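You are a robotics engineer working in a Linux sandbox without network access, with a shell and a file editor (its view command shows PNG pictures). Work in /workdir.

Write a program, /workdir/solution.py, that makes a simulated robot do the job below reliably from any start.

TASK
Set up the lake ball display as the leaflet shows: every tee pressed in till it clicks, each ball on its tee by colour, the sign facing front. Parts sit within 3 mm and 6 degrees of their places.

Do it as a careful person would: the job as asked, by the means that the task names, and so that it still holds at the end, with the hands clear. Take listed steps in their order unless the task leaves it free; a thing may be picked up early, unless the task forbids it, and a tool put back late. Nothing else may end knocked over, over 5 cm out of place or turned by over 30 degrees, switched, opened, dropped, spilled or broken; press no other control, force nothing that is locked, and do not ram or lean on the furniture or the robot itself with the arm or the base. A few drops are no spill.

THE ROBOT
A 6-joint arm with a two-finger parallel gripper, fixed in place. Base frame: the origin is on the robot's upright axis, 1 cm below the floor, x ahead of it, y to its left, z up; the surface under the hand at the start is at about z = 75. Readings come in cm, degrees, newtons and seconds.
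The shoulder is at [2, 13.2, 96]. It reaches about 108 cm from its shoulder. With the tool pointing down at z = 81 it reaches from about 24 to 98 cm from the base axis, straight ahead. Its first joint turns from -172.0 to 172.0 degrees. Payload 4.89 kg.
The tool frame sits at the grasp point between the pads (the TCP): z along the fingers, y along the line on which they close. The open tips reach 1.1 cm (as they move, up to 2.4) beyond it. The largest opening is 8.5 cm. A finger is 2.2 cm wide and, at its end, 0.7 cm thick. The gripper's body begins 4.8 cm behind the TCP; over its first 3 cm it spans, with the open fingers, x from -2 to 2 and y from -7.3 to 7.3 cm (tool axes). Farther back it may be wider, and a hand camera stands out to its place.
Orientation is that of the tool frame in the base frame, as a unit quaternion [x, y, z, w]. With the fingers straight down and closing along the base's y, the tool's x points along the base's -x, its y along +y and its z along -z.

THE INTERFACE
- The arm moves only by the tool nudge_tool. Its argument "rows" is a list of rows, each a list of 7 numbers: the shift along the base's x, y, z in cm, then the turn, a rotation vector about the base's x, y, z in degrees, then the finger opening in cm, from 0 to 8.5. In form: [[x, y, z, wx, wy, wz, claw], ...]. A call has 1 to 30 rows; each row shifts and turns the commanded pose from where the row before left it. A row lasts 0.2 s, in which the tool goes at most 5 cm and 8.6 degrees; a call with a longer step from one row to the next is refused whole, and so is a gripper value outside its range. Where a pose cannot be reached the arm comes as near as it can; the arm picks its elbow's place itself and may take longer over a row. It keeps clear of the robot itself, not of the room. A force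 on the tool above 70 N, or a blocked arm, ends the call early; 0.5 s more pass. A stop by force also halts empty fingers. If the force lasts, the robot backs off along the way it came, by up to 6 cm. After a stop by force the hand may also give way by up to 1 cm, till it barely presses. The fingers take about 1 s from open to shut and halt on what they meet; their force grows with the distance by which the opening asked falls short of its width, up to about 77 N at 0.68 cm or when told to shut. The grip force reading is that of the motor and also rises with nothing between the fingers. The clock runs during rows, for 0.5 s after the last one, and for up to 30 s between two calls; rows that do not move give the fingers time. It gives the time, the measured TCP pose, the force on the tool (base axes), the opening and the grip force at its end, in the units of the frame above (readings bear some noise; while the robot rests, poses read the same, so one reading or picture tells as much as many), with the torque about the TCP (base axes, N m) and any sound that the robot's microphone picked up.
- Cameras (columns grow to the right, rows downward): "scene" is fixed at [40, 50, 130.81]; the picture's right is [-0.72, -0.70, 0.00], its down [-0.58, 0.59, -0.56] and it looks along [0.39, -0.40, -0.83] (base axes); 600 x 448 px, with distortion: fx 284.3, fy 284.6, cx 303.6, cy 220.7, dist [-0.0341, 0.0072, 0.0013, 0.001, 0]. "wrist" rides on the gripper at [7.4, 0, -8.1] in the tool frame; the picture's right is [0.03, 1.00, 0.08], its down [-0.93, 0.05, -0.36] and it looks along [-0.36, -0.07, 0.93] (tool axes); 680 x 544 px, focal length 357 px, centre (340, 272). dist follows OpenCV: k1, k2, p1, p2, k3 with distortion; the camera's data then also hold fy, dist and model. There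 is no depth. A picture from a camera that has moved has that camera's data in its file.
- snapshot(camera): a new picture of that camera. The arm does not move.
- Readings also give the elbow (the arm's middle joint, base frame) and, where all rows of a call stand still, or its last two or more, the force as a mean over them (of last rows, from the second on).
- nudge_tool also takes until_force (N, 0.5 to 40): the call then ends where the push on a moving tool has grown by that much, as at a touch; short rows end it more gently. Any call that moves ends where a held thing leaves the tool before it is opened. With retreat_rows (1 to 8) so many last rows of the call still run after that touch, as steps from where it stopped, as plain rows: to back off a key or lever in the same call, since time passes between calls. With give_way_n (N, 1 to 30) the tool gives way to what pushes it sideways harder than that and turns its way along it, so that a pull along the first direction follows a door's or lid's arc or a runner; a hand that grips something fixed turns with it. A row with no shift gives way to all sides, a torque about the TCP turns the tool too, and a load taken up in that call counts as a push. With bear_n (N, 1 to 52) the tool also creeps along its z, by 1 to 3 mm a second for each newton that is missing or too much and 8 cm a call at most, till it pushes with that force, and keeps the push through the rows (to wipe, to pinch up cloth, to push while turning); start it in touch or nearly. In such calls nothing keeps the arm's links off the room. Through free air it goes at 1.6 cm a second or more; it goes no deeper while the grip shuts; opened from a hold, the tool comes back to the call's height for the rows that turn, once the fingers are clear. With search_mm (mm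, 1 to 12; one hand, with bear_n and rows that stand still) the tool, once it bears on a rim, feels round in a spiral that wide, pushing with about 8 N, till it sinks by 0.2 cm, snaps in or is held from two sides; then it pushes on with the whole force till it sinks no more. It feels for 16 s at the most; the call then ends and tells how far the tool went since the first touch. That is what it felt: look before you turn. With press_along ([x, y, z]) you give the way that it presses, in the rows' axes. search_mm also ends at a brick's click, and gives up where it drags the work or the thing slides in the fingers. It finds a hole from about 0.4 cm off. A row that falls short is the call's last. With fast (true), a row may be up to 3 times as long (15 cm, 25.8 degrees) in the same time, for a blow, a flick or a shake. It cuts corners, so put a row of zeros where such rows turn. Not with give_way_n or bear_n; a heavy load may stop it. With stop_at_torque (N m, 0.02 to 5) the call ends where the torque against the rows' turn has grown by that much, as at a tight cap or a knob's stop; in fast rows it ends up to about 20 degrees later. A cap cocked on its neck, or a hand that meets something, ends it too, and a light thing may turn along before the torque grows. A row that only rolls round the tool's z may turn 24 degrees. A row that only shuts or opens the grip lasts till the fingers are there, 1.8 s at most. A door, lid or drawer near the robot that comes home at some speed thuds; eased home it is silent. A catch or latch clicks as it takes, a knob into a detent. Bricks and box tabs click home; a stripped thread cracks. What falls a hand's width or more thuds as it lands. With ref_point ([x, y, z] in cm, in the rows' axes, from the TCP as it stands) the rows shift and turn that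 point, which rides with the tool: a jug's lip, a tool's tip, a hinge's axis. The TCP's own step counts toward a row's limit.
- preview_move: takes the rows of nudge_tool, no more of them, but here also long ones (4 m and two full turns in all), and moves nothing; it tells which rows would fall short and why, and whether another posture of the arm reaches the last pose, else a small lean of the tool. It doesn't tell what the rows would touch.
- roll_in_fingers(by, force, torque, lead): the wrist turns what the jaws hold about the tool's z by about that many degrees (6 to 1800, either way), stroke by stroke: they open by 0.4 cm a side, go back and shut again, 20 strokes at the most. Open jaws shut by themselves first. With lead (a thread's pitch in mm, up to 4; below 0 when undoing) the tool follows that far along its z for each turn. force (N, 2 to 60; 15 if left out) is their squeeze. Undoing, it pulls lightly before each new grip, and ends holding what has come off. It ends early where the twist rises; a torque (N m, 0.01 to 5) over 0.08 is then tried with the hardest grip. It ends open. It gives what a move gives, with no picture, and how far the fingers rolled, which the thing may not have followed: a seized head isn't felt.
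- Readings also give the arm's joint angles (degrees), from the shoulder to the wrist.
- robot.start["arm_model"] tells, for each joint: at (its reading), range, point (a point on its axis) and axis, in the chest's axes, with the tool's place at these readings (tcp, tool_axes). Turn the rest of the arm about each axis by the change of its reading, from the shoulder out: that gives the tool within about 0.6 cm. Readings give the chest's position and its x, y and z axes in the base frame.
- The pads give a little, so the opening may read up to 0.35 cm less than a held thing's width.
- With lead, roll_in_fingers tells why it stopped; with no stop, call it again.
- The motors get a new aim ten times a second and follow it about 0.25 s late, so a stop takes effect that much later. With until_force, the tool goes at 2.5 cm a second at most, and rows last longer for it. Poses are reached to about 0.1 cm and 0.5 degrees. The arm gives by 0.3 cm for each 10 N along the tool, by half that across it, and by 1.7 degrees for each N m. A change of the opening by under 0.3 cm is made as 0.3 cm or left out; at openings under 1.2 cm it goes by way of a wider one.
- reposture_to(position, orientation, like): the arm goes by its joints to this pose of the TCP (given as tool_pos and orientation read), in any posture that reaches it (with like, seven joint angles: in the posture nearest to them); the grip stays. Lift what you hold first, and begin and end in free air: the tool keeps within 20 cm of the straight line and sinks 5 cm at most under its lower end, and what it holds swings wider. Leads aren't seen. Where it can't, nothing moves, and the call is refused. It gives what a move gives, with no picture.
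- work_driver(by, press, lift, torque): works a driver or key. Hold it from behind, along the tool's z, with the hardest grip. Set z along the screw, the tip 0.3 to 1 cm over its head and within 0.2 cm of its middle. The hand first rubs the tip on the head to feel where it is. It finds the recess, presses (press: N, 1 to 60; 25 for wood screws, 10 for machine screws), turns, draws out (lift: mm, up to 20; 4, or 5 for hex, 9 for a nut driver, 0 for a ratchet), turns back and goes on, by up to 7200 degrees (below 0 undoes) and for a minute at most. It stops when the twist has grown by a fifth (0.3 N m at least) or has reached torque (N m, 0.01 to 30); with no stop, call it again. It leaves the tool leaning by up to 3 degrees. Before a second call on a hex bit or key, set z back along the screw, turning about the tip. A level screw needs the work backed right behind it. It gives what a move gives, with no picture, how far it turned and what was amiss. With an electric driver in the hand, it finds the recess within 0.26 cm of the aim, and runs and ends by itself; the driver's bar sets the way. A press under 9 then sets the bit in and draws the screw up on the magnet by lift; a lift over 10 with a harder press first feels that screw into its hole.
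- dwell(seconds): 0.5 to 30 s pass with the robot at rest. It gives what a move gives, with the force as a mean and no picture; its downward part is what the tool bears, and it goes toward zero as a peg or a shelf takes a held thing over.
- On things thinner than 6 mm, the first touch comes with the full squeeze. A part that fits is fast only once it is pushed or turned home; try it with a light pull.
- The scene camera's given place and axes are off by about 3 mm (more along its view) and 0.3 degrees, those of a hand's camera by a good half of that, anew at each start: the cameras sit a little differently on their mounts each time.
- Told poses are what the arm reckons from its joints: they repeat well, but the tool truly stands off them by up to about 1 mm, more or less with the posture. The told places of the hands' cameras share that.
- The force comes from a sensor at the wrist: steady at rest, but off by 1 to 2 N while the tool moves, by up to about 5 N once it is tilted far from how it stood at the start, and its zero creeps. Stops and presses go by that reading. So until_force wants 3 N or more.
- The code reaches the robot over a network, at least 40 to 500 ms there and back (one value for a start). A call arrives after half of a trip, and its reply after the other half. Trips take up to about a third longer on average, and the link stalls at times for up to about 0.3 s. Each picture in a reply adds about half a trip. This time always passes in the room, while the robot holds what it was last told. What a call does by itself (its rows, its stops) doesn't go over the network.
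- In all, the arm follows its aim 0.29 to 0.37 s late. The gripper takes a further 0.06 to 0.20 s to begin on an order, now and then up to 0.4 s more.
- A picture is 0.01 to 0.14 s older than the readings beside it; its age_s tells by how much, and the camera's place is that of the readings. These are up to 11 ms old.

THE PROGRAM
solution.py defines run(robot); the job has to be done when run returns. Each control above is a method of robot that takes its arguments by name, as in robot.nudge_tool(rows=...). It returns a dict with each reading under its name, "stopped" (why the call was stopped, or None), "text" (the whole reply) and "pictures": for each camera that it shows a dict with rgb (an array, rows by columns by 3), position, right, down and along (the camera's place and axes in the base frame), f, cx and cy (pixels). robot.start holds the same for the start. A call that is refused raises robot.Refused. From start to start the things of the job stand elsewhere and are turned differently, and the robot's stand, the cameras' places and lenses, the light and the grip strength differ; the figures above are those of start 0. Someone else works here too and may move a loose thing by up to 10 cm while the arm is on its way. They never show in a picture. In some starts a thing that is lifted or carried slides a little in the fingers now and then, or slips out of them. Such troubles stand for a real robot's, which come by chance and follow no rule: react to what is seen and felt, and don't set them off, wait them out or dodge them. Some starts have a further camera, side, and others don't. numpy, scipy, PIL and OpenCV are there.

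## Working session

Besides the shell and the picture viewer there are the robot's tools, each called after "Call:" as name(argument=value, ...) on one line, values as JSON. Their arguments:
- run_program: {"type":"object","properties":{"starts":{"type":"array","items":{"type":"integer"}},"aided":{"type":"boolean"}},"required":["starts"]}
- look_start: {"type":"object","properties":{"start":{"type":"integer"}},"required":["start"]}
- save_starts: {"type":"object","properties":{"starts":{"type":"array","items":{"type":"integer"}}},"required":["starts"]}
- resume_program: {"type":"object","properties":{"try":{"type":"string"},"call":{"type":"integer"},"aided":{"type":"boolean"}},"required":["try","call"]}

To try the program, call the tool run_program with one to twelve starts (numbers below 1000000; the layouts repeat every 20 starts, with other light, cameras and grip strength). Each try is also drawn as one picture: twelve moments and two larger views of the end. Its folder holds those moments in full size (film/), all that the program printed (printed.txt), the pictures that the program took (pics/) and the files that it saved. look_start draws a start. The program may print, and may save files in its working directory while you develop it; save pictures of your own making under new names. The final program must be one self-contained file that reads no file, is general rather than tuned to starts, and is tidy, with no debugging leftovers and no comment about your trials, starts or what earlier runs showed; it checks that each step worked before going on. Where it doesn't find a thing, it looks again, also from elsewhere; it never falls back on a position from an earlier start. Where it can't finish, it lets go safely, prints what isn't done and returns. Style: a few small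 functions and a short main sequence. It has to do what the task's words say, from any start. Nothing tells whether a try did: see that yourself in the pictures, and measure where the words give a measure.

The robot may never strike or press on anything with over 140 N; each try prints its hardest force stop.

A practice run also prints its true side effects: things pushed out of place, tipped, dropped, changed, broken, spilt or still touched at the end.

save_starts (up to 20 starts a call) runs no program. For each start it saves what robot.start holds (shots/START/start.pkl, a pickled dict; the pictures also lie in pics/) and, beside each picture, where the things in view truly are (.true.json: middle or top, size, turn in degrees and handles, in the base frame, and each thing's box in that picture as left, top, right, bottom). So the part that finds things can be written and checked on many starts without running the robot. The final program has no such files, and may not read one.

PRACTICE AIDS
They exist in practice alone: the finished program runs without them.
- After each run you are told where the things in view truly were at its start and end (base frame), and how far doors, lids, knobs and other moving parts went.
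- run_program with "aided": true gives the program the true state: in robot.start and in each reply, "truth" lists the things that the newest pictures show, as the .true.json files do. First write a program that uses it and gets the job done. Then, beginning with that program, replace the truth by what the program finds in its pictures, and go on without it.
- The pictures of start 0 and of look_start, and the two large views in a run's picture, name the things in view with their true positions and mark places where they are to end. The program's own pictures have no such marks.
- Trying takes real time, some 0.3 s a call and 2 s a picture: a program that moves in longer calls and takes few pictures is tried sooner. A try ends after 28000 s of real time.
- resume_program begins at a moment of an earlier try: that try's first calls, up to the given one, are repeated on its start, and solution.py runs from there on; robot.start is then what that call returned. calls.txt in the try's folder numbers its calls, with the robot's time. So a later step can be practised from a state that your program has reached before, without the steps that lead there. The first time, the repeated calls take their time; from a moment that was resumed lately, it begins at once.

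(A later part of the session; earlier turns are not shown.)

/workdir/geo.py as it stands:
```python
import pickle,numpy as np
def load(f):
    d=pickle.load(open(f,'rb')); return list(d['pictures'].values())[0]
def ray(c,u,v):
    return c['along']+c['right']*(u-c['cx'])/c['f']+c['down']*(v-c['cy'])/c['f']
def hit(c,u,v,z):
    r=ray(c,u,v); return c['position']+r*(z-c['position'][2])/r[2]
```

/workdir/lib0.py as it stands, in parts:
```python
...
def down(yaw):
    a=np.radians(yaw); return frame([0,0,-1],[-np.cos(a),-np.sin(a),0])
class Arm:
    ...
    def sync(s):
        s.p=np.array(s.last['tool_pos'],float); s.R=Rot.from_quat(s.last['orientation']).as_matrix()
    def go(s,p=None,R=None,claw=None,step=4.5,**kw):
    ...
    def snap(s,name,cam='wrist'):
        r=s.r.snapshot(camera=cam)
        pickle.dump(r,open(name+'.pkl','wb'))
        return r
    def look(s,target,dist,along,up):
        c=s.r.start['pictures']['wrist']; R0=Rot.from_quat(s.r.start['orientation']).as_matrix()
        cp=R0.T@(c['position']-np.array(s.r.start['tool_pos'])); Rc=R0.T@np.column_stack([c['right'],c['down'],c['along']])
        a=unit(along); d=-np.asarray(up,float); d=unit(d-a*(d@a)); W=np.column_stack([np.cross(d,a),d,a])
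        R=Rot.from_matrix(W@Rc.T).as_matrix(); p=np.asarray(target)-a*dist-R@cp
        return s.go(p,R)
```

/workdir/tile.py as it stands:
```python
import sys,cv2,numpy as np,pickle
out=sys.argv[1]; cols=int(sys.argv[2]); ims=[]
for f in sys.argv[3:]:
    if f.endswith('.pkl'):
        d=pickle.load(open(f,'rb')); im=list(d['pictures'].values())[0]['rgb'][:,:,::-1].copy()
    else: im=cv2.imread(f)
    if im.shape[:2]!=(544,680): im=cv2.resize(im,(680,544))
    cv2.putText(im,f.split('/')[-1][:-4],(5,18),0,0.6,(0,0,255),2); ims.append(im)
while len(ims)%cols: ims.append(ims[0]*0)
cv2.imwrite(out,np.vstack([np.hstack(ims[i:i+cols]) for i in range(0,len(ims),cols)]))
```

Call:
run_program(starts=[0], aided=true)

```text
start 0: the program ran to its end; ended at 24 s after 23 calls; force stops 0; side effects: none; picture: runs/004_start0/film.png
truly, at the start (base frame, cm): display base middle [69.7, 15.9, 76.8], turned -115.0 degrees; long step middle [76.9, -13.7, 76.0], turned -141.0 degrees; tall step middle [64.7, -4.4, 77.1], turned 168.0 degrees; sample ball middle [70.6, 51.1, 77.7], turned -64.0 degrees; sample ball middle [79.4, 48.1, 77.7], turned -39.0 degrees; sample ball middle [76.4, 39.3, 77.7], turned -14.0 degrees; sample ball middle [73.5, 45.2, 77.7], turned 11.0 degrees; sample ball middle [82.3, 42.2, 77.7], turned 36.0 degrees; sample ball middle [76.5, 54.0, 77.7], turned 61.0 degrees; sign post middle [55.6, -20.7, 75.7], turned -126.0 degrees; sign post middle [74.8, -32.6, 75.7], turned -63.0 degrees; price sign middle [47.9, -3.4, 76.5], turned 59.0 degrees; castle tee middle [56.2, 51.5, 77.3], turned -63.0 degrees; castle tee middle [55.9, 47.6, 77.3], turned -95.0 degrees; castle tee middle [55.6, 43.6, 77.3], turned 147.0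 degrees; castle tee middle [60.4, 51.2, 77.3], turned 4.0 degrees
truly, at the end (base frame, cm): display base middle [69.7, 15.9, 76.8], turned -115.0 degrees; long step middle [76.9, -13.7, 76.0], turned -141.0 degrees; tall step middle [64.7, -4.4, 77.1], turned 168.0 degrees; sample ball middle [70.6, 51.1, 77.7], turned -64.0 degrees; sample ball middle [79.4, 48.1, 77.7], turned -39.0 degrees; sample ball middle [76.4, 39.3, 77.7], turned -14.0 degrees; sample ball middle [73.5, 45.2, 77.7], turned 11.0 degrees; sample ball middle [82.3, 42.2, 77.7], turned 36.0 degrees; sample ball middle [76.5, 54.0, 77.7], turned 61.0 degrees; sign post middle [55.6, -20.7, 75.7], turned -126.0 degrees; sign post middle [74.8, -32.6, 75.7], turned -63.0 degrees; price sign middle [47.9, -3.4, 76.5], turned 59.0 degrees; castle tee middle [56.2, 51.5, 77.3], turned -63.0 degrees; castle tee middle [55.9, 47.6, 77.3], turned -95.0 degrees; castle tee middle [55.6, 43.6, 77.3], turned 147.0 degrees; castle tee middle [60.4, 51.2, 77.3], turned 4.0 degrees
go [ 55.  25. 112.] err [-0.05  0.01  0.02] [0.22 0.22 0.05] None [-0.9, 0.4, 0.3] 8.51 [16.1, -4.8, 0.0, 108.0, 128.7, 96.9, 14.5] 1.5 []
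[ 0.88520637 -0.02352641 -0.46460326]
go [ 82.17  17.99 103.67] err [-0.01  0.02 -0.01] [-0.23 -0.06  0.01] None [-1.5, -0.3, 0.9] 8.51 [3.0, 26.7, 0.0, 92.0, 160.1, 88.5, 4.7] 4.6 []
go [ 98.27  29.31 100.4 ] err [ 0.06 -0.09  0.05] [-0.12 -0.06  0.05] None [-0.1, -0.1, 1.0] 8.51 [10.5, 54.2, 0.0, 49.0, 144.5, 93.5, 10.3] 7.3 []
go [ 97.95  17.58 100.4 ] err [ 0.02 -0.05  0.06] [-0.23 -0.06  0.01] None [-0.6, 0.3, 1.7] 8.51 [2.0, 48.4, 0.0, 59.8, 149.6, 87.9, 3.9] 9.7 []
go [ 97.64   5.86 100.4 ] err [0.03 0.   0.07] [-0.12 -0.06  0.05] None [-0.4, -0.2, 0.7] 8.51 [-6.9, 45.6, 0.0, 64.9, 151.4, 82.0, -2.8] 11.1 []
go [93.93  5.94 93.33] err [ 0.01 -0.02  0.01] [-0.12 -0.06  0.05] None [-0.1, -0.2, 0.8] 8.51 [-7.2, 45.3, 0.0, 77.2, 163.4, 81.8, -3.0] 12.3 []
go [94.24 17.67 93.33] err [ 0.04  0.   -0.03] [-0.23 -0.06  0.01] None [-0.7, 0.0, 1.3] 8.51 [2.2, 47.9, 0.0, 72.3, 161.6, 88.1, 4.1] 13.9 []
go [94.55 29.39 93.33] err [-0.03 -0.01  0.  ] [-0.29  0.06 -0.13] None [-0.6, -0.7, 0.7] 8.51 [11.2, 52.6, 0.0, 63.0, 156.8, 94.1, 10.8] 15.3 []
go [90.98 29.47 86.52] err [-0.    0.04 -0.02] [-0.12 -0.06  0.05] None [-1.0, -0.6, 1.0] 8.51 [11.8, 53.5, 0.0, 72.8, 167.8, 94.4, 11.3] 16.6 []
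go [90.67 17.75 86.52] err [ 0.   -0.02  0.  ] [-0.05  0.05  0.21] None [-0.2, -1.0, 1.7] 8.51 [2.4, 49.3, 0.0, 81.7, 172.5, 88.0, 4.2] 18.0 []
go [90.36  6.02 86.52] err [ 0. -0.  0.] [-0.23 -0.06  0.01] None [-0.6, 0.8, 1.6] 8.51 [-7.4, 47.0, 0.0, 86.2, 174.0, 81.7, -3.2] 20.5 []
go [ 60.  20. 105.] err [ 0.04 -0.1  -0.16] [ 0.11  0.11 -0.11] None [-0.2, 0.5, -0.7] 8.51 [6.7, 10.6, 0.0, 92.3, 102.8, 89.9, 6.8] 24.0 []
```

```bash
cd /workdir; R=runs/004_start0; python3 - <<'E'
from geo import *
import cv2
R='runs/004_start0/'
g=lambda n: np.ascontiguousarray(load(R+n+'.pkl')['rgb'][::-1,::-1,::-1])
cv2.imwrite('v/a.png',cv2.resize(g('Lall'),None,fx=2,fy=2,interpolation=cv2.INTER_CUBIC))
cv2.imwrite('v/b.png',np.vstack([np.hstack([g('L%d'%k)[110:] for k in ks]) for ks in ((0,1,2),(5,4,3),(6,7,8))]))
E
```

```text
(no output)
```

View /workdir/v/a.png

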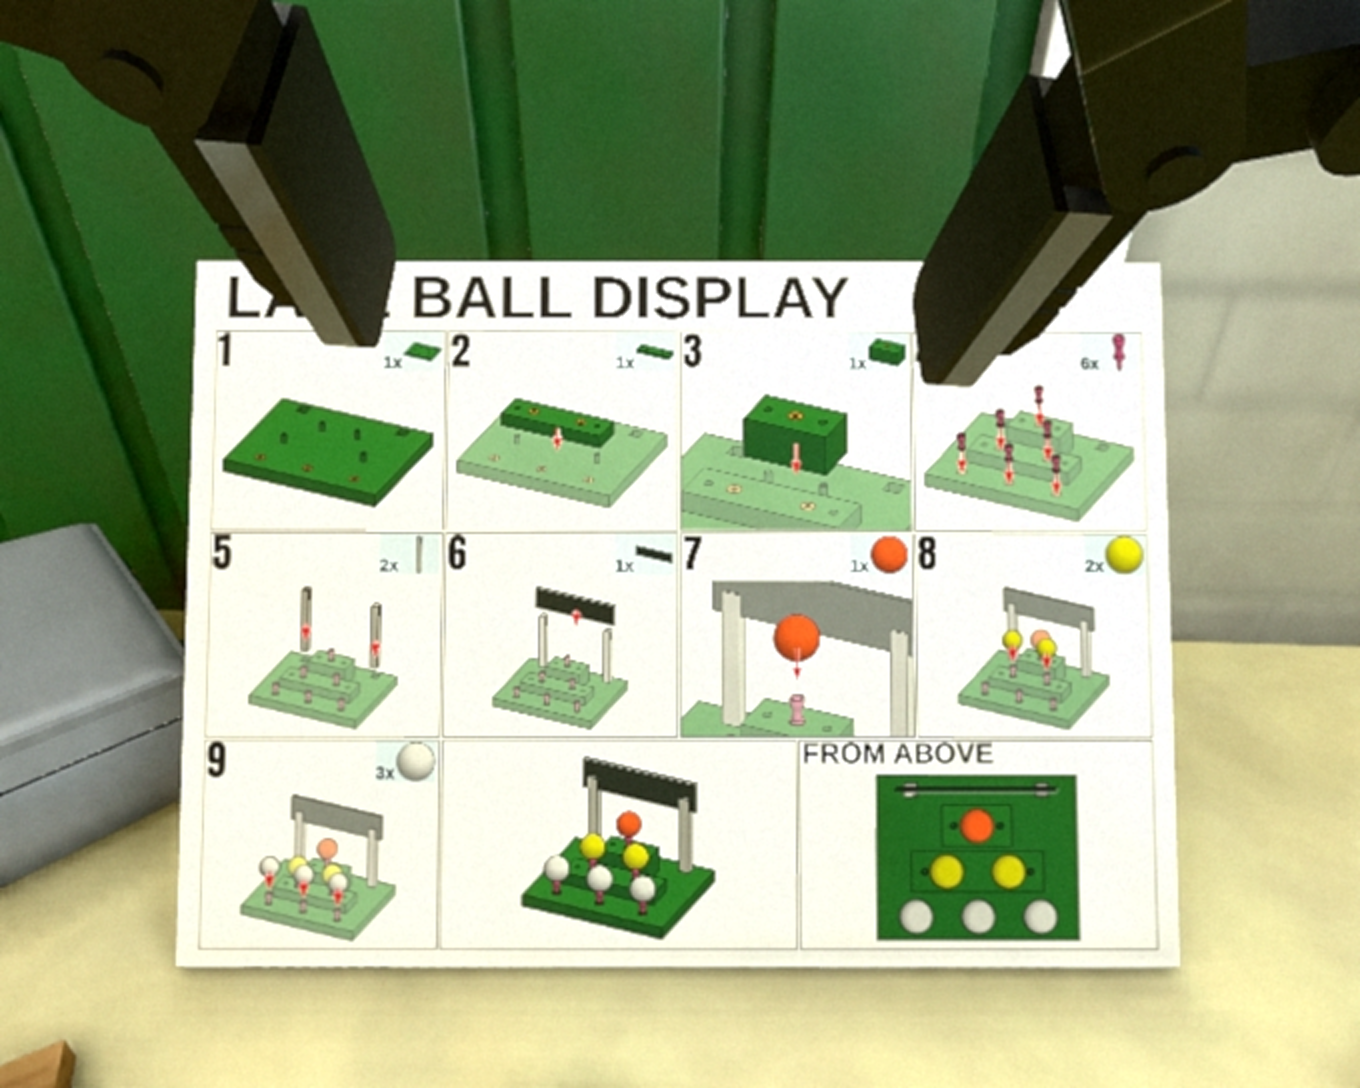

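View /workdir/v/b.png

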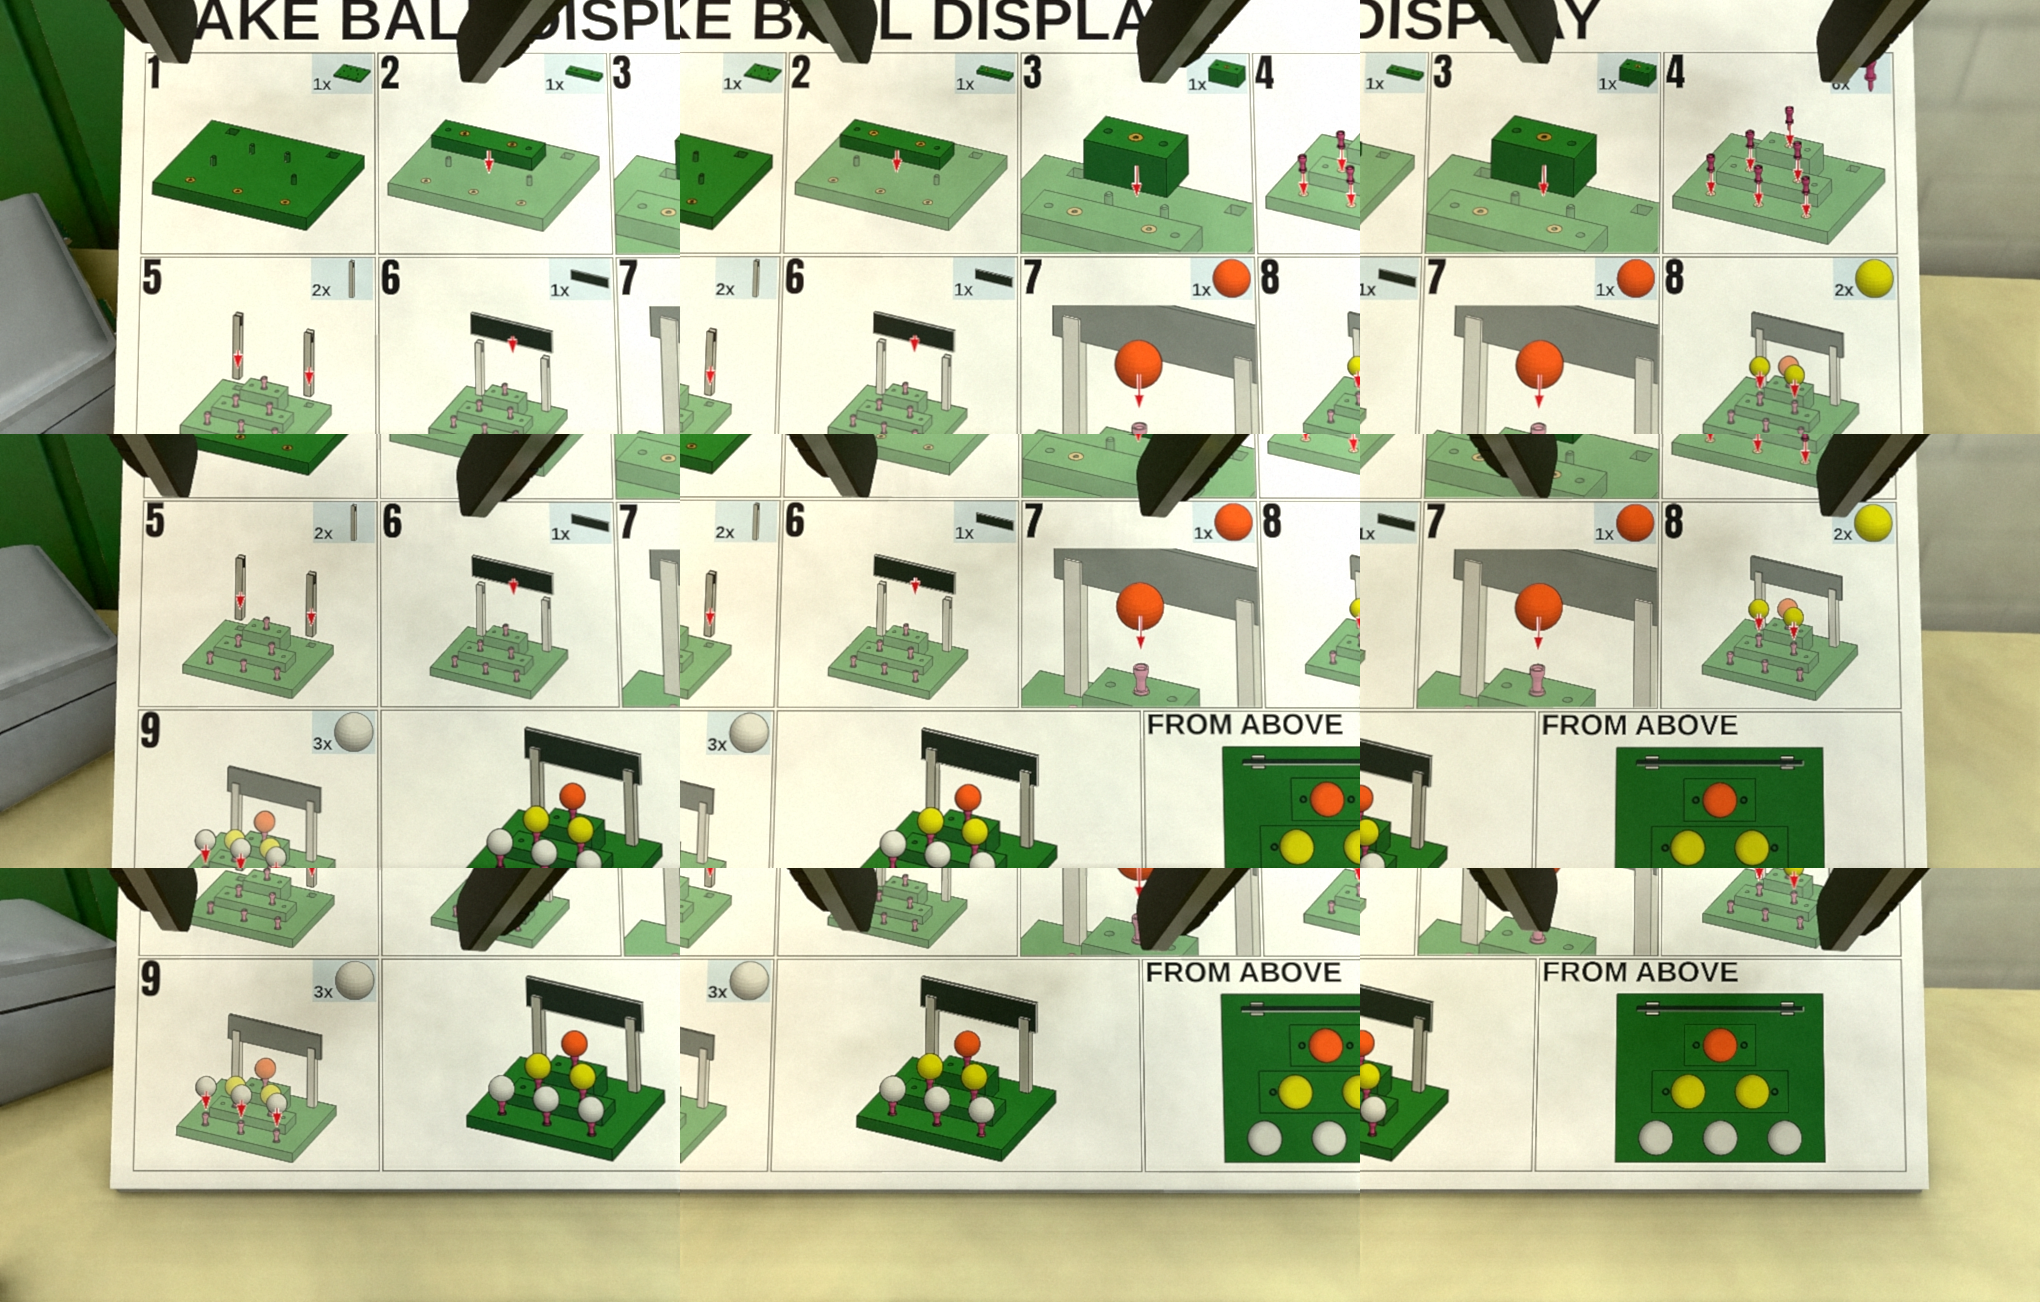

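Call:
save_starts(starts=[20,21,22,23,24,29,30,31,33,40,41,49,53,60,1000,1001,1009,50013,777771,999999])

```text
shots/20: start.pkl, pics/000_scene.true.json, pics/000_wrist.true.json
shots/21: start.pkl, pics/000_scene.true.json, pics/000_wrist.true.json
shots/22: start.pkl, pics/000_scene.true.json, pics/000_wrist.true.json
shots/23: start.pkl, pics/000_scene.true.json, pics/000_wrist.true.json
shots/24: start.pkl, pics/000_scene.true.json, pics/000_wrist.true.json
shots/29: start.pkl, pics/000_scene.true.json, pics/000_wrist.true.json
shots/30: start.pkl, pics/000_scene.true.json, pics/000_wrist.true.json
shots/31: start.pkl, pics/000_scene.true.json, pics/000_wrist.true.json
shots/33: start.pkl, pics/000_scene.true.json, pics/000_wrist.true.json
shots/40: start.pkl, pics/000_scene.true.json, pics/000_wrist.true.json
shots/41: start.pkl, pics/000_scene.true.json, pics/000_wrist.true.json
shots/49: start.pkl, pics/000_scene.true.json, pics/000_wrist.true.json
shots/53: start.pkl, pics/000_scene.true.json, pics/000_wrist.true.json
shots/60: start.pkl, pics/000_scene.true.json, pics/000_wrist.true.json
shots/1000: start.pkl, pics/000_scene.true.json, pics/000_wrist.true.json
shots/1001: start.pkl, pics/000_scene.true.json, pics/000_wrist.true.json
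shots/1009: start.pkl, pics/000_scene.true.json, pics/000_wrist.true.json
shots/50013: start.pkl, pics/000_scene.true.json, pics/000_wrist.true.json
shots/777771: start.pkl, pics/000_scene.true.json, pics/000_wrist.true.json
shots/999999: start.pkl, pics/000_scene.true.json, pics/000_wrist.true.json
```

```bash
cd /workdir; python3 - <<'E'
import json,glob,pickle,numpy as np,cv2
from scipy.spatial.transform import Rotation as Rot
for s in (0,20,40,60,1000,1,21,1001,13,33,53,50013):
    T=json.load(open(f'shots/{s}/pics/000_scene.true.json'))['things']
    d=pickle.load(open(f'shots/{s}/start.pkl','rb')); c=d['pictures']['wrist']; R=Rot.from_quat(d['orientation']).as_matrix()
    print(s,list(d['pictures']),(R.T@(c['position']-d['tool_pos'])).round(2),(R.T@c['along']).round(2),c['f'],[(t['centre'],t['yaw'],t['size'][0]) for t in (T[0],T[3],T[9],T[-4])])
ims=[]
for s in (20,40,1000,29,1009,33,53,777771,999999):
    d=pickle.load(open(f'shots/{s}/start.pkl','rb'));im=d['pictures']['scene']['rgb'][:,:,::-1].copy();cv2.putText(im,str(s),(5,25),0,1,(0,0,255),2);ims.append(im)
cv2.imwrite('v/a.png',np.vstack([np.hstack(ims[i:i+3]) for i in (0,3,6)]))
print({tuple(pickle.load(open(f,'rb'))['pictures']) for f in glob.glob('shots/*/start.pkl')})
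P=[]
for f in glob.glob('shots/*/start.pkl'):
    d=pickle.load(open(f,'rb')); c=d['pictures']['wrist']; R=Rot.from_quat(d['orientation']).as_matrix()
    P.append([*(R.T@(c['position']-d['tool_pos'])),*(R.T@c['along']),*(R.T@c['right']),c['f'],c['cx'],c['cy'],'dist' in c,*d['chest position']])
P=np.array(P);np.set_printoptions(suppress=True,precision=2,linewidth=200);print(P.min(0),P.max(0),sep='\n')
E
```

```text
0 ['scene', 'wrist'] [ 7.38 -0.03 -8.21] [-0.36 -0.07  0.93] 357.1 [([69.7, 15.9, 76.8], -115.0, 24.7), ([70.6, 51.1, 77.7], -64.0, 4.1), ([55.6, -20.7, 75.7], -126.0, 1.5), ([56.2, 51.5, 77.3], -63.0, 1.3)]
20 ['scene', 'wrist'] [ 7.76  0.08 -8.53] [-0.35 -0.02  0.94] 376.3 [([69.7, 15.9, 76.8], -115.0, 24.7), ([70.6, 51.1, 77.7], -64.0, 4.1), ([55.6, -20.7, 75.7], -126.0, 1.5), ([56.2, 51.5, 77.3], -63.0, 1.3)]
40 ['scene', 'wrist'] [ 7.83 -0.1  -8.71] [-0.41  0.06  0.91] 305.5 [([69.7, 15.9, 76.8], -115.0, 24.7), ([70.6, 51.1, 77.7], -64.0, 4.1), ([55.6, -20.7, 75.7], -126.0, 1.5), ([56.2, 51.5, 77.3], -64.0, 1.3)]
60 ['scene', 'wrist'] [ 8.15 -0.07 -8.22] [-0.45 -0.04  0.89] 353.7 [([69.7, 15.9, 76.8], -115.0, 24.7), ([70.6, 51.1, 77.7], -64.0, 4.1), ([55.6, -20.7, 75.7], -126.0, 1.5), ([56.2, 51.5, 77.3], -64.0, 1.3)]
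1000 ['scene', 'wrist'] [ 8.25 -0.31 -8.37] [-0.46 -0.06  0.89] 362.2 [([69.7, 15.9, 76.8], -115.0, 24.7), ([70.6, 51.1, 77.7], -64.0, 4.1), ([55.6, -20.7, 75.7], -126.0, 1.5), ([56.2, 51.5, 77.3], -64.0, 1.3)]
1 ['scene', 'wrist'] [ 7.56  0.04 -8.19] [-0.48 -0.01  0.88] 319.4 [([47.5, 12.1, 75.8], -4.0, 25.4), ([55.0, 47.2, 76.7], -101.0, 4.2), ([51.6, -27.4, 74.7], -76.0, 1.6), ([39.2, 44.3, 76.3], -135.0, 1.3)]
21 ['scene', 'wrist'] [ 7.97 -0.03 -8.17] [-0.48  0.06  0.88] 302.6 [([47.5, 12.1, 75.8], -4.0, 25.4), ([55.0, 47.2, 76.7], -101.0, 4.2), ([51.6, -27.4, 74.7], -76.0, 1.6), ([39.2, 44.3, 76.3], -135.0, 1.3)]
1001 ['scene', 'wrist'] [ 7.56  0.25 -8.15] [-0.39 -0.06  0.92] 305.2 [([47.5, 12.1, 75.8], -4.0, 25.4), ([55.0, 47.2, 76.7], -101.0, 4.2), ([51.6, -27.4, 74.7], -76.0, 1.6), ([39.2, 44.3, 76.3], -135.0, 1.3)]
13 ['scene', 'wrist'] [ 7.86  0.12 -8.73] [-0.36 -0.03  0.93] 346.4 [([61.3, 19.8, 75.1], 176.0, 24.8), ([61.4, 56.2, 76.0], -94.0, 4.1), ([66.8, -11.2, 74.0], -72.0, 1.5), ([44.8, 52.4, 73.8], 149.0, 1.3)]
33 ['scene', 'wrist'] [ 7.99  0.04 -8.19] [-0.42 -0.03  0.91] 316.6 [([61.3, 19.8, 75.1], 176.0, 24.8), ([61.4, 56.2, 76.0], -94.0, 4.1), ([66.8, -11.2, 74.0], -72.0, 1.5), ([44.9, 52.2, 73.8], -127.0, 1.3)]
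53 ['scene', 'wrist'] [ 7.4  -0.23 -8.27] [-0.35  0.02  0.94] 312.0 [([61.3, 19.8, 75.1], 176.0, 24.8), ([61.4, 56.2, 76.0], -94.0, 4.1), ([66.8, -11.2, 74.0], -72.0, 1.5), ([45.1, 52.3, 73.8], 65.0, 1.3)]
50013 ['scene', 'wrist'] [ 7.7  -0.55 -8.68] [-0.39 -0.05  0.92] 363.2 [([61.3, 19.8, 75.1], 176.0, 24.8), ([61.4, 56.2, 76.0], -94.0, 4.1), ([66.8, -11.2, 74.0], -72.0, 1.5), ([44.7, 52.3, 73.8], -127.0, 1.3)]
{('scene', 'wrist')}
[  7.2   -0.62  -8.79  -0.5   -0.07   0.86  -0.1    0.99  -0.06 302.5  340.   272.     0.    -0.02  -0.02  95.98]
[  8.4    0.51  -8.11  -0.35   0.06   0.94   0.11   1.     0.09 380.5  340.   272.     0.     0.01   0.03  96.02]
```

View /workdir/v/a.png

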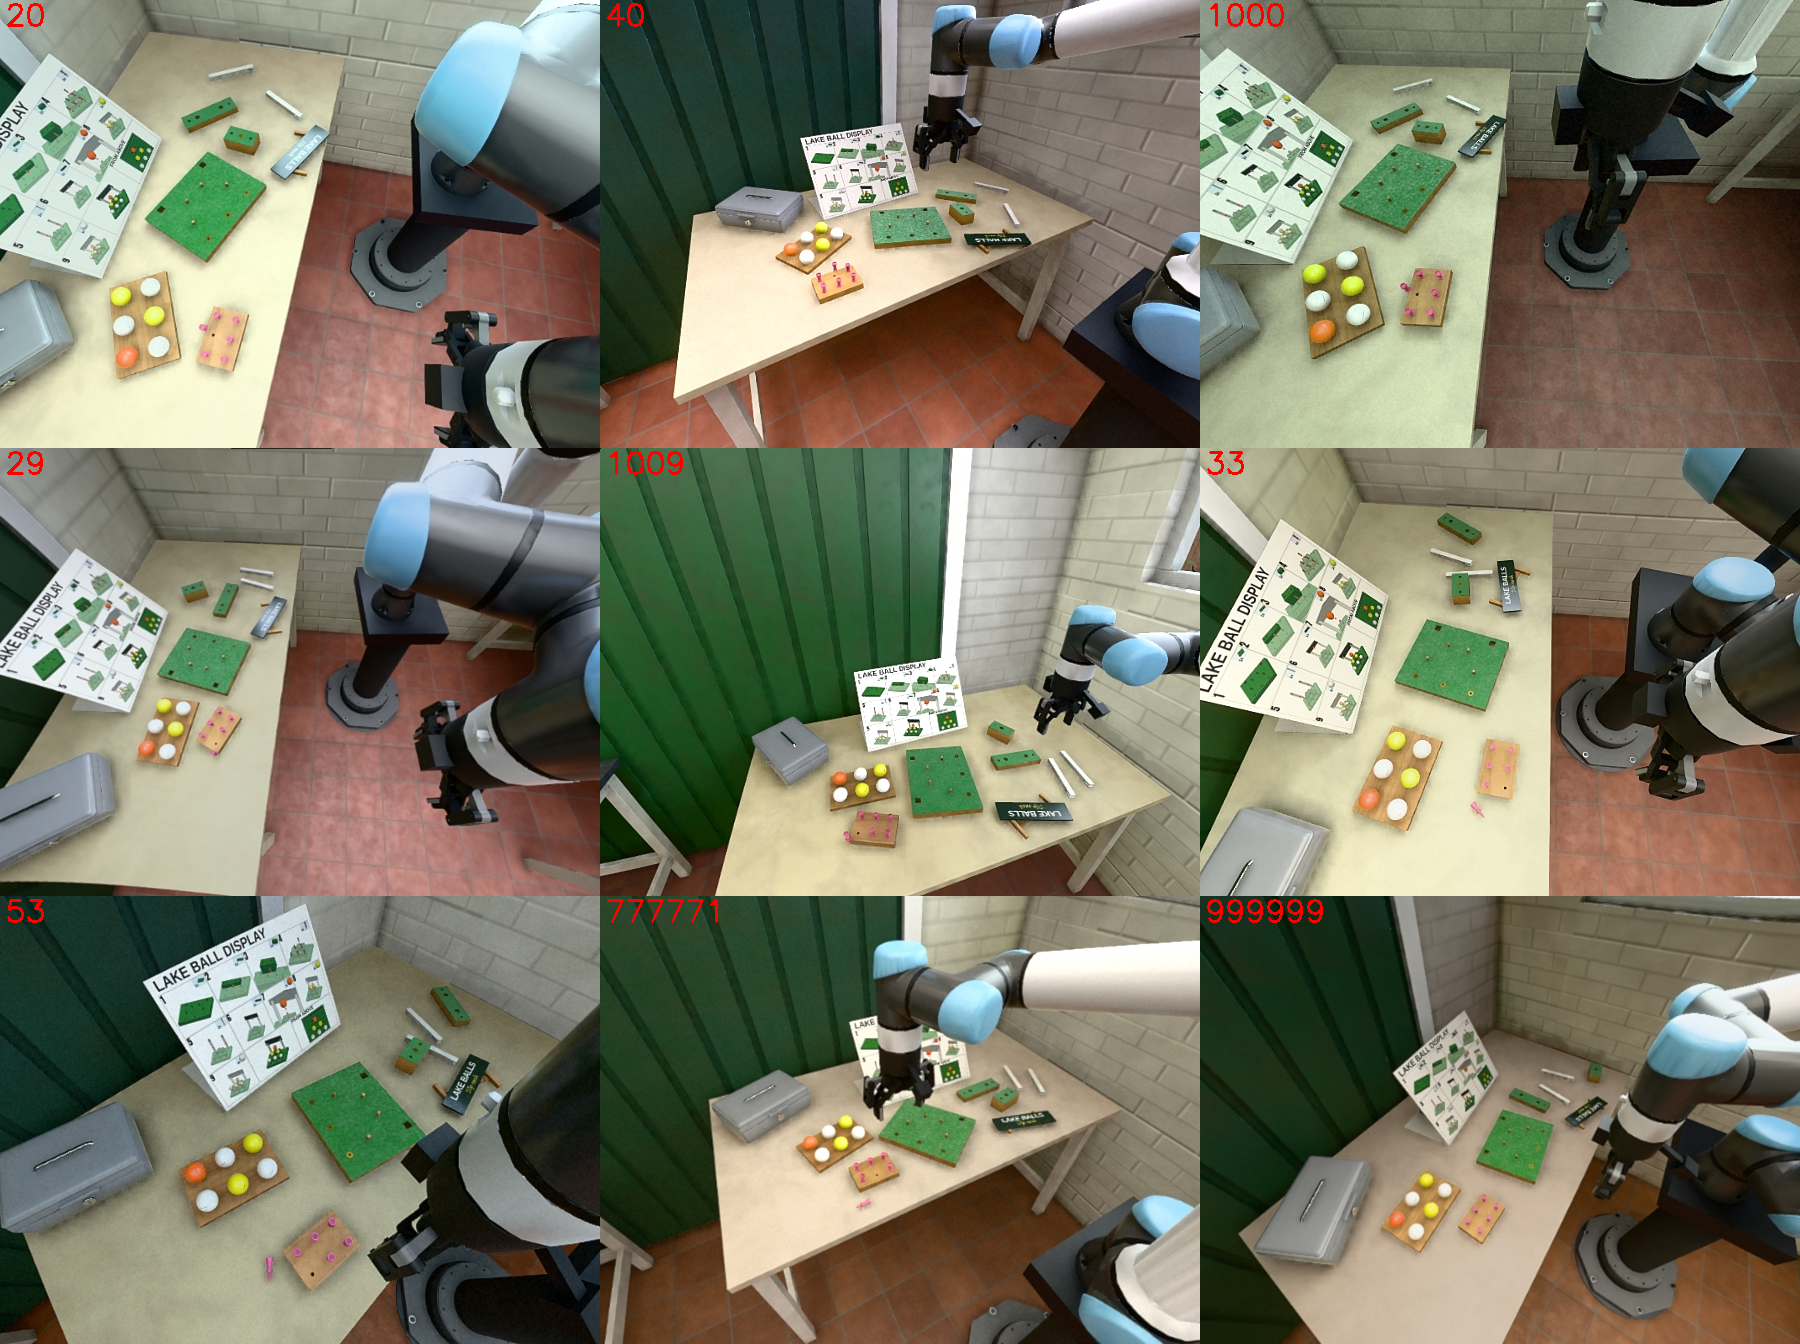

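```bash
cd /workdir; cat > kin0.py <<'E'
def rot(ax,deg):
    return Rot.from_rotvec(np.eye(3)[ax]*deg,degrees=True).as_matrix()
SH=np.array([6.,0,96.]); R0=np.diag([-1.,1,-1])
def fk(q):
    a,b,c=np.radians([q[1],q[1]+q[2],q[1]+q[2]-q[3]]); Z=rot(2,q[0])
    w=np.array([42.5*np.sin(a)+39.2*np.sin(b)+10*np.cos(c),13.4,42.5*np.cos(a)+39.2*np.cos(b)-10*np.sin(c)])
    R=Z@rot(1,np.degrees(c))@rot(0,90-q[4])@rot(2,-q[5])@R0
    return SH+Z@w+24.2*R[:,2],R
def jq(r): return np.delete(np.array(r['joint angles'],float),2)
E
cat lib0.py kin0.py > solution.py; cat >> solution.py <<'E'
def jgo(a,q):
    q0=jq(a.last); n=int(np.abs(q-q0).max()/3)+2; P=[fk(q0+(q-q0)*t) for t in np.linspace(0,1,n)]
    rows=[[*map(float,P[i+1][0]-P[i][0]),*map(float,Rot.from_matrix(P[i+1][1]@P[i][1].T).as_rotvec(degrees=True)),a.claw] for i in range(n-1)]
    for i in range(0,len(rows),30):
        print('preview',a.r.preview_move(rows=rows[i:i+30])['text'])
        a.last=a.r.nudge_tool(rows=rows[i:i+30])
    a.sync(); print('jgo',q,jq(a.last),a.last['stopped'],a.last['time'],(fk(jq(a.last))[0]-a.p).round(2))
def run(robot):
    a=Arm(robot)
    a.go([55,15,102],down(0))
    B=np.array([69.7,15.9,77.1]); k=0
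    for yaw,tilt,dist in ((0,0,30),(-60,15,24),(-130,10,26),(0,30,22),(70,10,22),(150,0,28)):
        y=np.radians(yaw); h=np.array([np.cos(y),np.sin(y),0]); t=np.radians(tilt)
        a.look(B+h*4,dist,h*np.sin(t)-np.array([0,0,np.cos(t)]),-h); a.snap('cal%d'%k); k+=1
        print('fk',(fk(jq(a.last))[0]-np.array(a.last['tool_pos'])).round(2))
    a.go([62,16,98],down(0))
    a.look([72,15,78],14,[1,-.4,-.55],[0,0,-1]); a.snap('dowel')
    a.go([62,16,98],down(0))
    a.go([79,20,82],down(-25)); a.snap('socket')
    a.go([63,19,82],down(-25)); a.snap('bush')
    a.go([62,16,92],down(0))
    a.go([52,47,92],down(0))
    a.look([55.9,47.6,78]+np.array([0,0,1.5]),13,[1,0,-.35],[0,0,-1]); a.snap('teeside')
    a.snap('sc1','scene')
    a.go([56,47,90],down(0))
    a.go([60,45,90],down(170))
    a.look([64,46,78],12.5,[-1,.2,-.55],[0,0,-1]); a.snap('teeside2')
    a.snap('sc2','scene')
    a.go([60,45,92],down(170))
    a.go([56,30,95],down(0))
    a.go([62,-36,90],down(0))
    a.look([68.5,-35.8,76],13,[1,.5,-.85],[0,0,-1]); a.snap('fork')
    a.go([68,-33,88],down(-60))
    a.look([72,-34,76],14,[.45,-.9,-.6],[0,0,-1]); a.snap('fork2')
    a.go([60,-10,92],down(-60))
    a.go([55,-5,92],down(-150))
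    a.look([48,-3.4,76],17,[-.9,-.3,-.5],[0,0,-1]); a.snap('rest')
    a.go([55,-5,100],down(-150))
    a.go([55,5,112],down(0))
    jgo(a,np.array([0,0,95,5,60,0]))
    a.snap('up0')
    jgo(a,np.array([0,0,95,5,15,0])); a.snap('up1'); a.snap('sc3','scene')
    jgo(a,np.array([0,0,95,5,-20,0])); a.snap('up2')
    q=np.array([0,0,95,5,-60,0]); p,R=fk(q)
    try:
        a.last=robot.reposture_to(position=list(p),orientation=list(Rot.from_matrix(R).as_quat()),like=[0,0,0,95,5,-60,0]); print(a.last['text']); a.sync()
    except robot.Refused as e: print(e)
    a.snap('sc4','scene')
    jgo(a,np.array([0,0,95,5,-150,0])); a.snap('up3'); a.snap('sc5','scene')
E
```

```text
(no output)
```

Call:
run_program(starts=[0], aided=true)

```text
start 0: the program ran to its end; ended at 106 s after 63 calls; force stops 0; side effects: none; picture: runs/006_start0/film.png
truly, at the start (base frame, cm): display base middle [69.7, 15.9, 76.8], turned -115.0 degrees; long step middle [76.9, -13.7, 76.0], turned -141.0 degrees; tall step middle [64.7, -4.4, 77.1], turned 168.0 degrees; sample ball middle [70.6, 51.1, 77.7], turned -64.0 degrees; sample ball middle [79.4, 48.1, 77.7], turned -39.0 degrees; sample ball middle [76.4, 39.3, 77.7], turned -14.0 degrees; sample ball middle [73.5, 45.2, 77.7], turned 11.0 degrees; sample ball middle [82.3, 42.2, 77.7], turned 36.0 degrees; sample ball middle [76.5, 54.0, 77.7], turned 61.0 degrees; sign post middle [55.6, -20.7, 75.7], turned -126.0 degrees; sign post middle [74.8, -32.6, 75.7], turned -63.0 degrees; price sign middle [47.9, -3.4, 76.5], turned 59.0 degrees; castle tee middle [56.2, 51.5, 77.3], turned -63.0 degrees; castle tee middle [55.9, 47.6, 77.3], turned -95.0 degrees; castle tee middle [55.6, 43.6, 77.3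], turned 147.0 degrees; castle tee middle [60.4, 51.2, 77.3], turned 4.0 degrees
truly, at the end (base frame, cm): display base middle [69.7, 15.9, 76.8], turned -115.0 degrees; long step middle [76.9, -13.7, 76.0], turned -141.0 degrees; tall step middle [64.7, -4.4, 77.1], turned 168.0 degrees; sample ball middle [70.6, 51.1, 77.7], turned -64.0 degrees; sample ball middle [79.4, 48.1, 77.7], turned -39.0 degrees; sample ball middle [76.4, 39.3, 77.7], turned -14.0 degrees; sample ball middle [73.5, 45.2, 77.7], turned 11.0 degrees; sample ball middle [82.3, 42.2, 77.7], turned 36.0 degrees; sample ball middle [76.5, 54.0, 77.7], turned 61.0 degrees; sign post middle [55.6, -20.7, 75.7], turned -126.0 degrees; sign post middle [74.8, -32.6, 75.7], turned -63.0 degrees; price sign middle [47.9, -3.4, 76.5], turned 59.0 degrees; castle tee middle [56.2, 51.5, 77.3], turned -63.0 degrees; castle tee middle [55.9, 47.6, 77.3], turned -95.0 degrees; castle tee middle [55.6, 43.6, 77.3], turned 147.0 degrees; castle tee middle [60.4, 51.2, 77.3], turned 4.0 degrees
.1, -152.5] 48.3 []
go [60. 45. 92.] err [ 0.06  0.18 -0.09] [-0.13 -0.22 -0.1 ] None [-0.3, 0.7, 0.4] 8.51 [29.0, 33.0, 0.0, 80.3, 113.4, 90.2, -140.9] 50.5 []
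go [56. 30. 95.] err [ 0.12  0.19 -0.02] [ 0.   -0.23 -0.23] None [-0.3, 0.5, 0.7] 8.51 [17.8, 16.2, 0.0, 100.5, 116.9, 90.0, 18.0] 55.6 []
go [ 62. -36.  90.] err [0.16 0.31 0.03] [-0.11  0.11  0.  ] None [0.1, 0.8, 0.9] 8.51 [-44.0, 29.3, 0.0, 89.4, 118.7, 90.2, -44.0] 60.2 []
go [ 68.49 -35.25  80.78] err [ 0.13  0.25 -0.01] [-0.19  0.34 -0.3 ] None [0.9, 0.8, 1.5] 8.51 [-50.5, 40.7, 0.0, 93.4, 136.8, 58.3, -76.0] 62.1 []
go [ 68. -33.  88.] err [ 0.14  0.28 -0.06] [0.11 0.2  0.1 ] None [0.3, 0.1, 0.7] 8.51 [-38.8, 35.2, 0.0, 83.0, 118.0, 90.0, 21.1] 66.2 []
go [ 71.93 -32.74  81.29] err [0.14 0.27 0.03] [ 0.22  0.11 -0.1 ] None [-2.1, -1.1, 0.8] 8.51 [-31.8, 43.5, 0.0, 101.9, 181.0, 104.7, 26.9] 68.0 []
go [ 60. -10.  92.] err [0.19 0.28 0.  ] [ 0.2  -0.11  0.1 ] None [-0.8, 0.8, 1.2] 8.51 [-24.4, 14.0, 0.0, 108.4, 122.4, 89.8, 35.6] 70.4 []
go [55. -5. 92.] err [ 0.17  0.33 -0.02] [-0.16 -0.28  0.13] None [-0.1, 0.2, -0.5] 8.51 [-21.2, 6.8, 0.0, 117.6, 124.7, 90.0, 128.7] 73.5 []
go [52.04 -2.58 82.62] err [0.12 0.32 0.05] [-0.21 -0.39  0.02] None [-0.9, -0.7, 0.0] 8.51 [-8.4, 30.6, 0.0, 100.6, 95.3, 111.7, 160.2] 75.4 []
go [ 55.  -5. 100.] err [0.12 0.31 0.03] [ 0.09 -0.33  0.13] None [-0.2, 0.2, 0.0] 8.51 [-21.3, 1.2, 0.0, 110.3, 111.7, 89.8, 128.6] 77.4 []
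go [ 55.   5. 112.] err [ 0.15  0.41 -0.01] [0.34 0.11 0.23] None [-0.5, 0.6, 0.7] 8.51 [-9.6, -2.0, 0.0, 95.3, 93.2, 89.8, -9.8] 82.0 []
preview every row is in reach
jgo [ 0  0 95  5 60  0] [ 0.2  0.1 94.9  5.1 60.   0.3] None 88.8 [ 0.07 -0.01 -0.01]
preview every row is in reach
jgo [ 0  0 95  5 15  0] [-0.1  0.2 95.1  4.3 15.2 -0.9] None 93.0 [ 0.04 -0.03 -0.02]
preview every row is in reach
jgo [  0   0  95   5 -20   0] [  0.    0.1  94.9   5.  -19.8   0.1] None 96.4 [-0.02  0.03 -0.04]
time: 98.2
tool_pos: [66.07, 25.47, 125.04]
orientation: [0.682, 0.183, 0.683, -0.185]
wrist_force: [-0.6, 0.3, 1.2]
moment: [-0.15, 0.14, 0.01]
finger_gap: 8.51
grasp_force: 0.1
joint angles: [-0.1, 0.0, 0.0, 95.1, 5.2, -59.7, 0.2]
elbow: [6.02, 0.69, 138.5]
chest position: [-0.01, 0.0, 95.98]
chest axes: [[1.0, 0.0, 0.0], [0.0, 1.0, 0.0], [0.0, 0.0, 1.0]]
preview every row is in reach
preview every row is in reach
jgo [   0    0   95    5 -150    0] [ 1.000e-01  1.000e-01  9.500e+01  5.200e+00 -1.503e+02  1.000e-01] None 106.2 [ 0.01  0.02 -0.01]
```

```bash
cd /workdir; R=runs/006_start0; head -24 $R/printed.txt | cut -c1-170; python3 tile.py v/a.png 3 $R/{dowel,socket,bush,teeside,teeside2,fork,fork2,rest,up1}.pkl;  python3 tile.py v/b.png 3 $R/{sc1,sc2,sc3,sc4,sc5,up0}.pkl
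```

```text
go [ 55.  15. 102.] err [ 0.03 -0.08 -0.02] [0.23 0.23 0.  ] None [-0.2, 0.5, -0.5] 8.51 [1.7, 3.1, 0.0, 105.1, 108.0, 89.8, 1.7] 1.5 []
go [77.65 16.4  96.8 ] err [ 0.07 -0.03 -0.07] [-0.24 -0.05 -0.07] None [0.0, 0.1, -0.4] 8.51 [0.8, 48.9, 0.0, 42.8, 70.7, 85.3, 2.3] 3.4 []
fk [-0.04  0.02 -0.05]
go [72.26 12.45 91.36] err [ 0.06 -0.06  0.03] [ 0.11  0.07 -0.14] None [-0.2, 0.6, 0.4] 8.51 [-3.6, 28.6, 0.0, 88.7, 117.8, 82.4, 58.2] 5.9 []
fk [-0.02  0.07  0.05]
go [66.76 11.63 93.25] err [0.06 0.05 0.01] [ 0.05 -0.04  0.01] None [1.2, 0.2, 0.1] 8.51 [-4.1, 17.6, 0.0, 105.5, 133.3, 83.8, 128.4] 8.5 []
fk [-0.04  0.02 -0.06]
go [71.27 16.4  89.21] err [ 0.17 -0.01 -0.06] [ 0.01 -0.01 -0.03] None [-0.2, 0.0, 0.9] 8.51 [1.0, 27.7, 0.0, 96.9, 133.7, 85.6, 2.5] 12.7 []
fk [-0.    0.01 -0.02]
go [71.24 21.58 89.31] err [ 0.13  0.03 -0.06] [0.02 0.15 0.29] None [-0.6, -0.5, -0.5] 8.51 [9.6, 37.8, 0.0, 74.7, 102.8, 97.3, -58.1] 15.6 []
fk [ 0.03 -0.08 -0.02]
go [62.57 19.45 94.8 ] err [ 0.19  0.05 -0.06] [-0.1  -0.22  0.2 ] None [-1.1, -1.8, 0.3] 8.51 [13.2, 16.8, 0.0, 106.7, 136.1, 107.7, -136.6] 18.6 []
fk [ 0.04  0.03 -0.01]
go [62. 16. 98.] err [ 0.19  0.08 -0.03] [0.   0.11 0.  ] None [0.7, 0.5, -0.1] 8.51 [2.7, 14.6, 0.0, 97.8, 112.2, 90.0, 2.7] 23.2 []
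go [70.79 16.02 83.2 ] err [ 0.12  0.09 -0.03] [0.16 0.16 0.08] None [-1.1, -0.6, 1.0] 8.51 [7.7, 37.6, 0.0, 115.2, 192.6, 104.7, 23.8] 25.2 []
go [62. 16. 98.] err [0.1  0.12 0.06] [ 0.23 -0.11  0.11] None [0.0, 0.5, -0.3] 8.51 [2.7, 14.3, 0.0, 98.1, 112.5, 89.8, 2.6] 27.3 []
go [79. 20. 82.] err [ 0.1   0.12 -0.12] [0.3  0.29 0.04] None [0.0, 0.7, 1.0] 8.51 [5.1, 46.1, 0.0, 73.4, 119.2, 89.7, 30.0] 29.3 []
go [63. 19. 82.] err [0.12 0.14 0.  ] [ 0.11 -0.02  0.04] None [0.0, 0.5, 0.4] 8.51 [5.6, 28.7, 0.0, 105.1, 133.8, 89.9, 30.5] 30.9 []
go [62. 16. 92.] err [ 0.15  0.07 -0.08] [-0.11  0.23  0.11] None [-0.2, -0.2, 0.6] 8.51 [2.8, 18.3, 0.0, 102.7, 120.9, 90.1, 2.6] 32.5 []
go [52. 47. 92.] err [ 0.2   0.07 -0.06] [-0.23  0.23  0.  ] None [-0.2, 0.2, 0.9] 8.51 [33.8, 27.5, 0.0, 89.0, 116.2, 90.0, 33.8] 35.7 []
go [54.65 48.1  84.12] err [ 0.17  0.07 -0.02] [ 0.07  0.32 -0.09] None [-1.1, -0.6, 1.4] 8.51 [42.6, 41.7, 0.0, 110.6, 195.6, 116.9, 31.2] 37.9 []
go [56. 47. 90.] err [ 0.11  0.15 -0.08] [0.11 0.34 0.  ] None [-0.1, 0.1, 0.6] 8.51 [31.9, 32.2, 0.0, 84.9, 116.8, 89.8, 31.9] 41.3 []
go [60. 45. 90.] err [ 0.09  0.19 -0.1 ] [-0.1   0.12  0.36] None [-0.9, 0.5, 0.2] 8.51 [28.9, 34.3, 0.0, 81.4, 115.6, 90.0, -141.4] 46.4 []
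go [63.97 45.5  82.52] err [ 0.06  0.17 -0.1 ] [ 0.03 -0.25 -0.06] None [-0.3, -0.1, -0.4] 8.51 [22.1, 65.1, 0.0, 35.1, 62.8, 73.1, -152.5] 48.3 []
```

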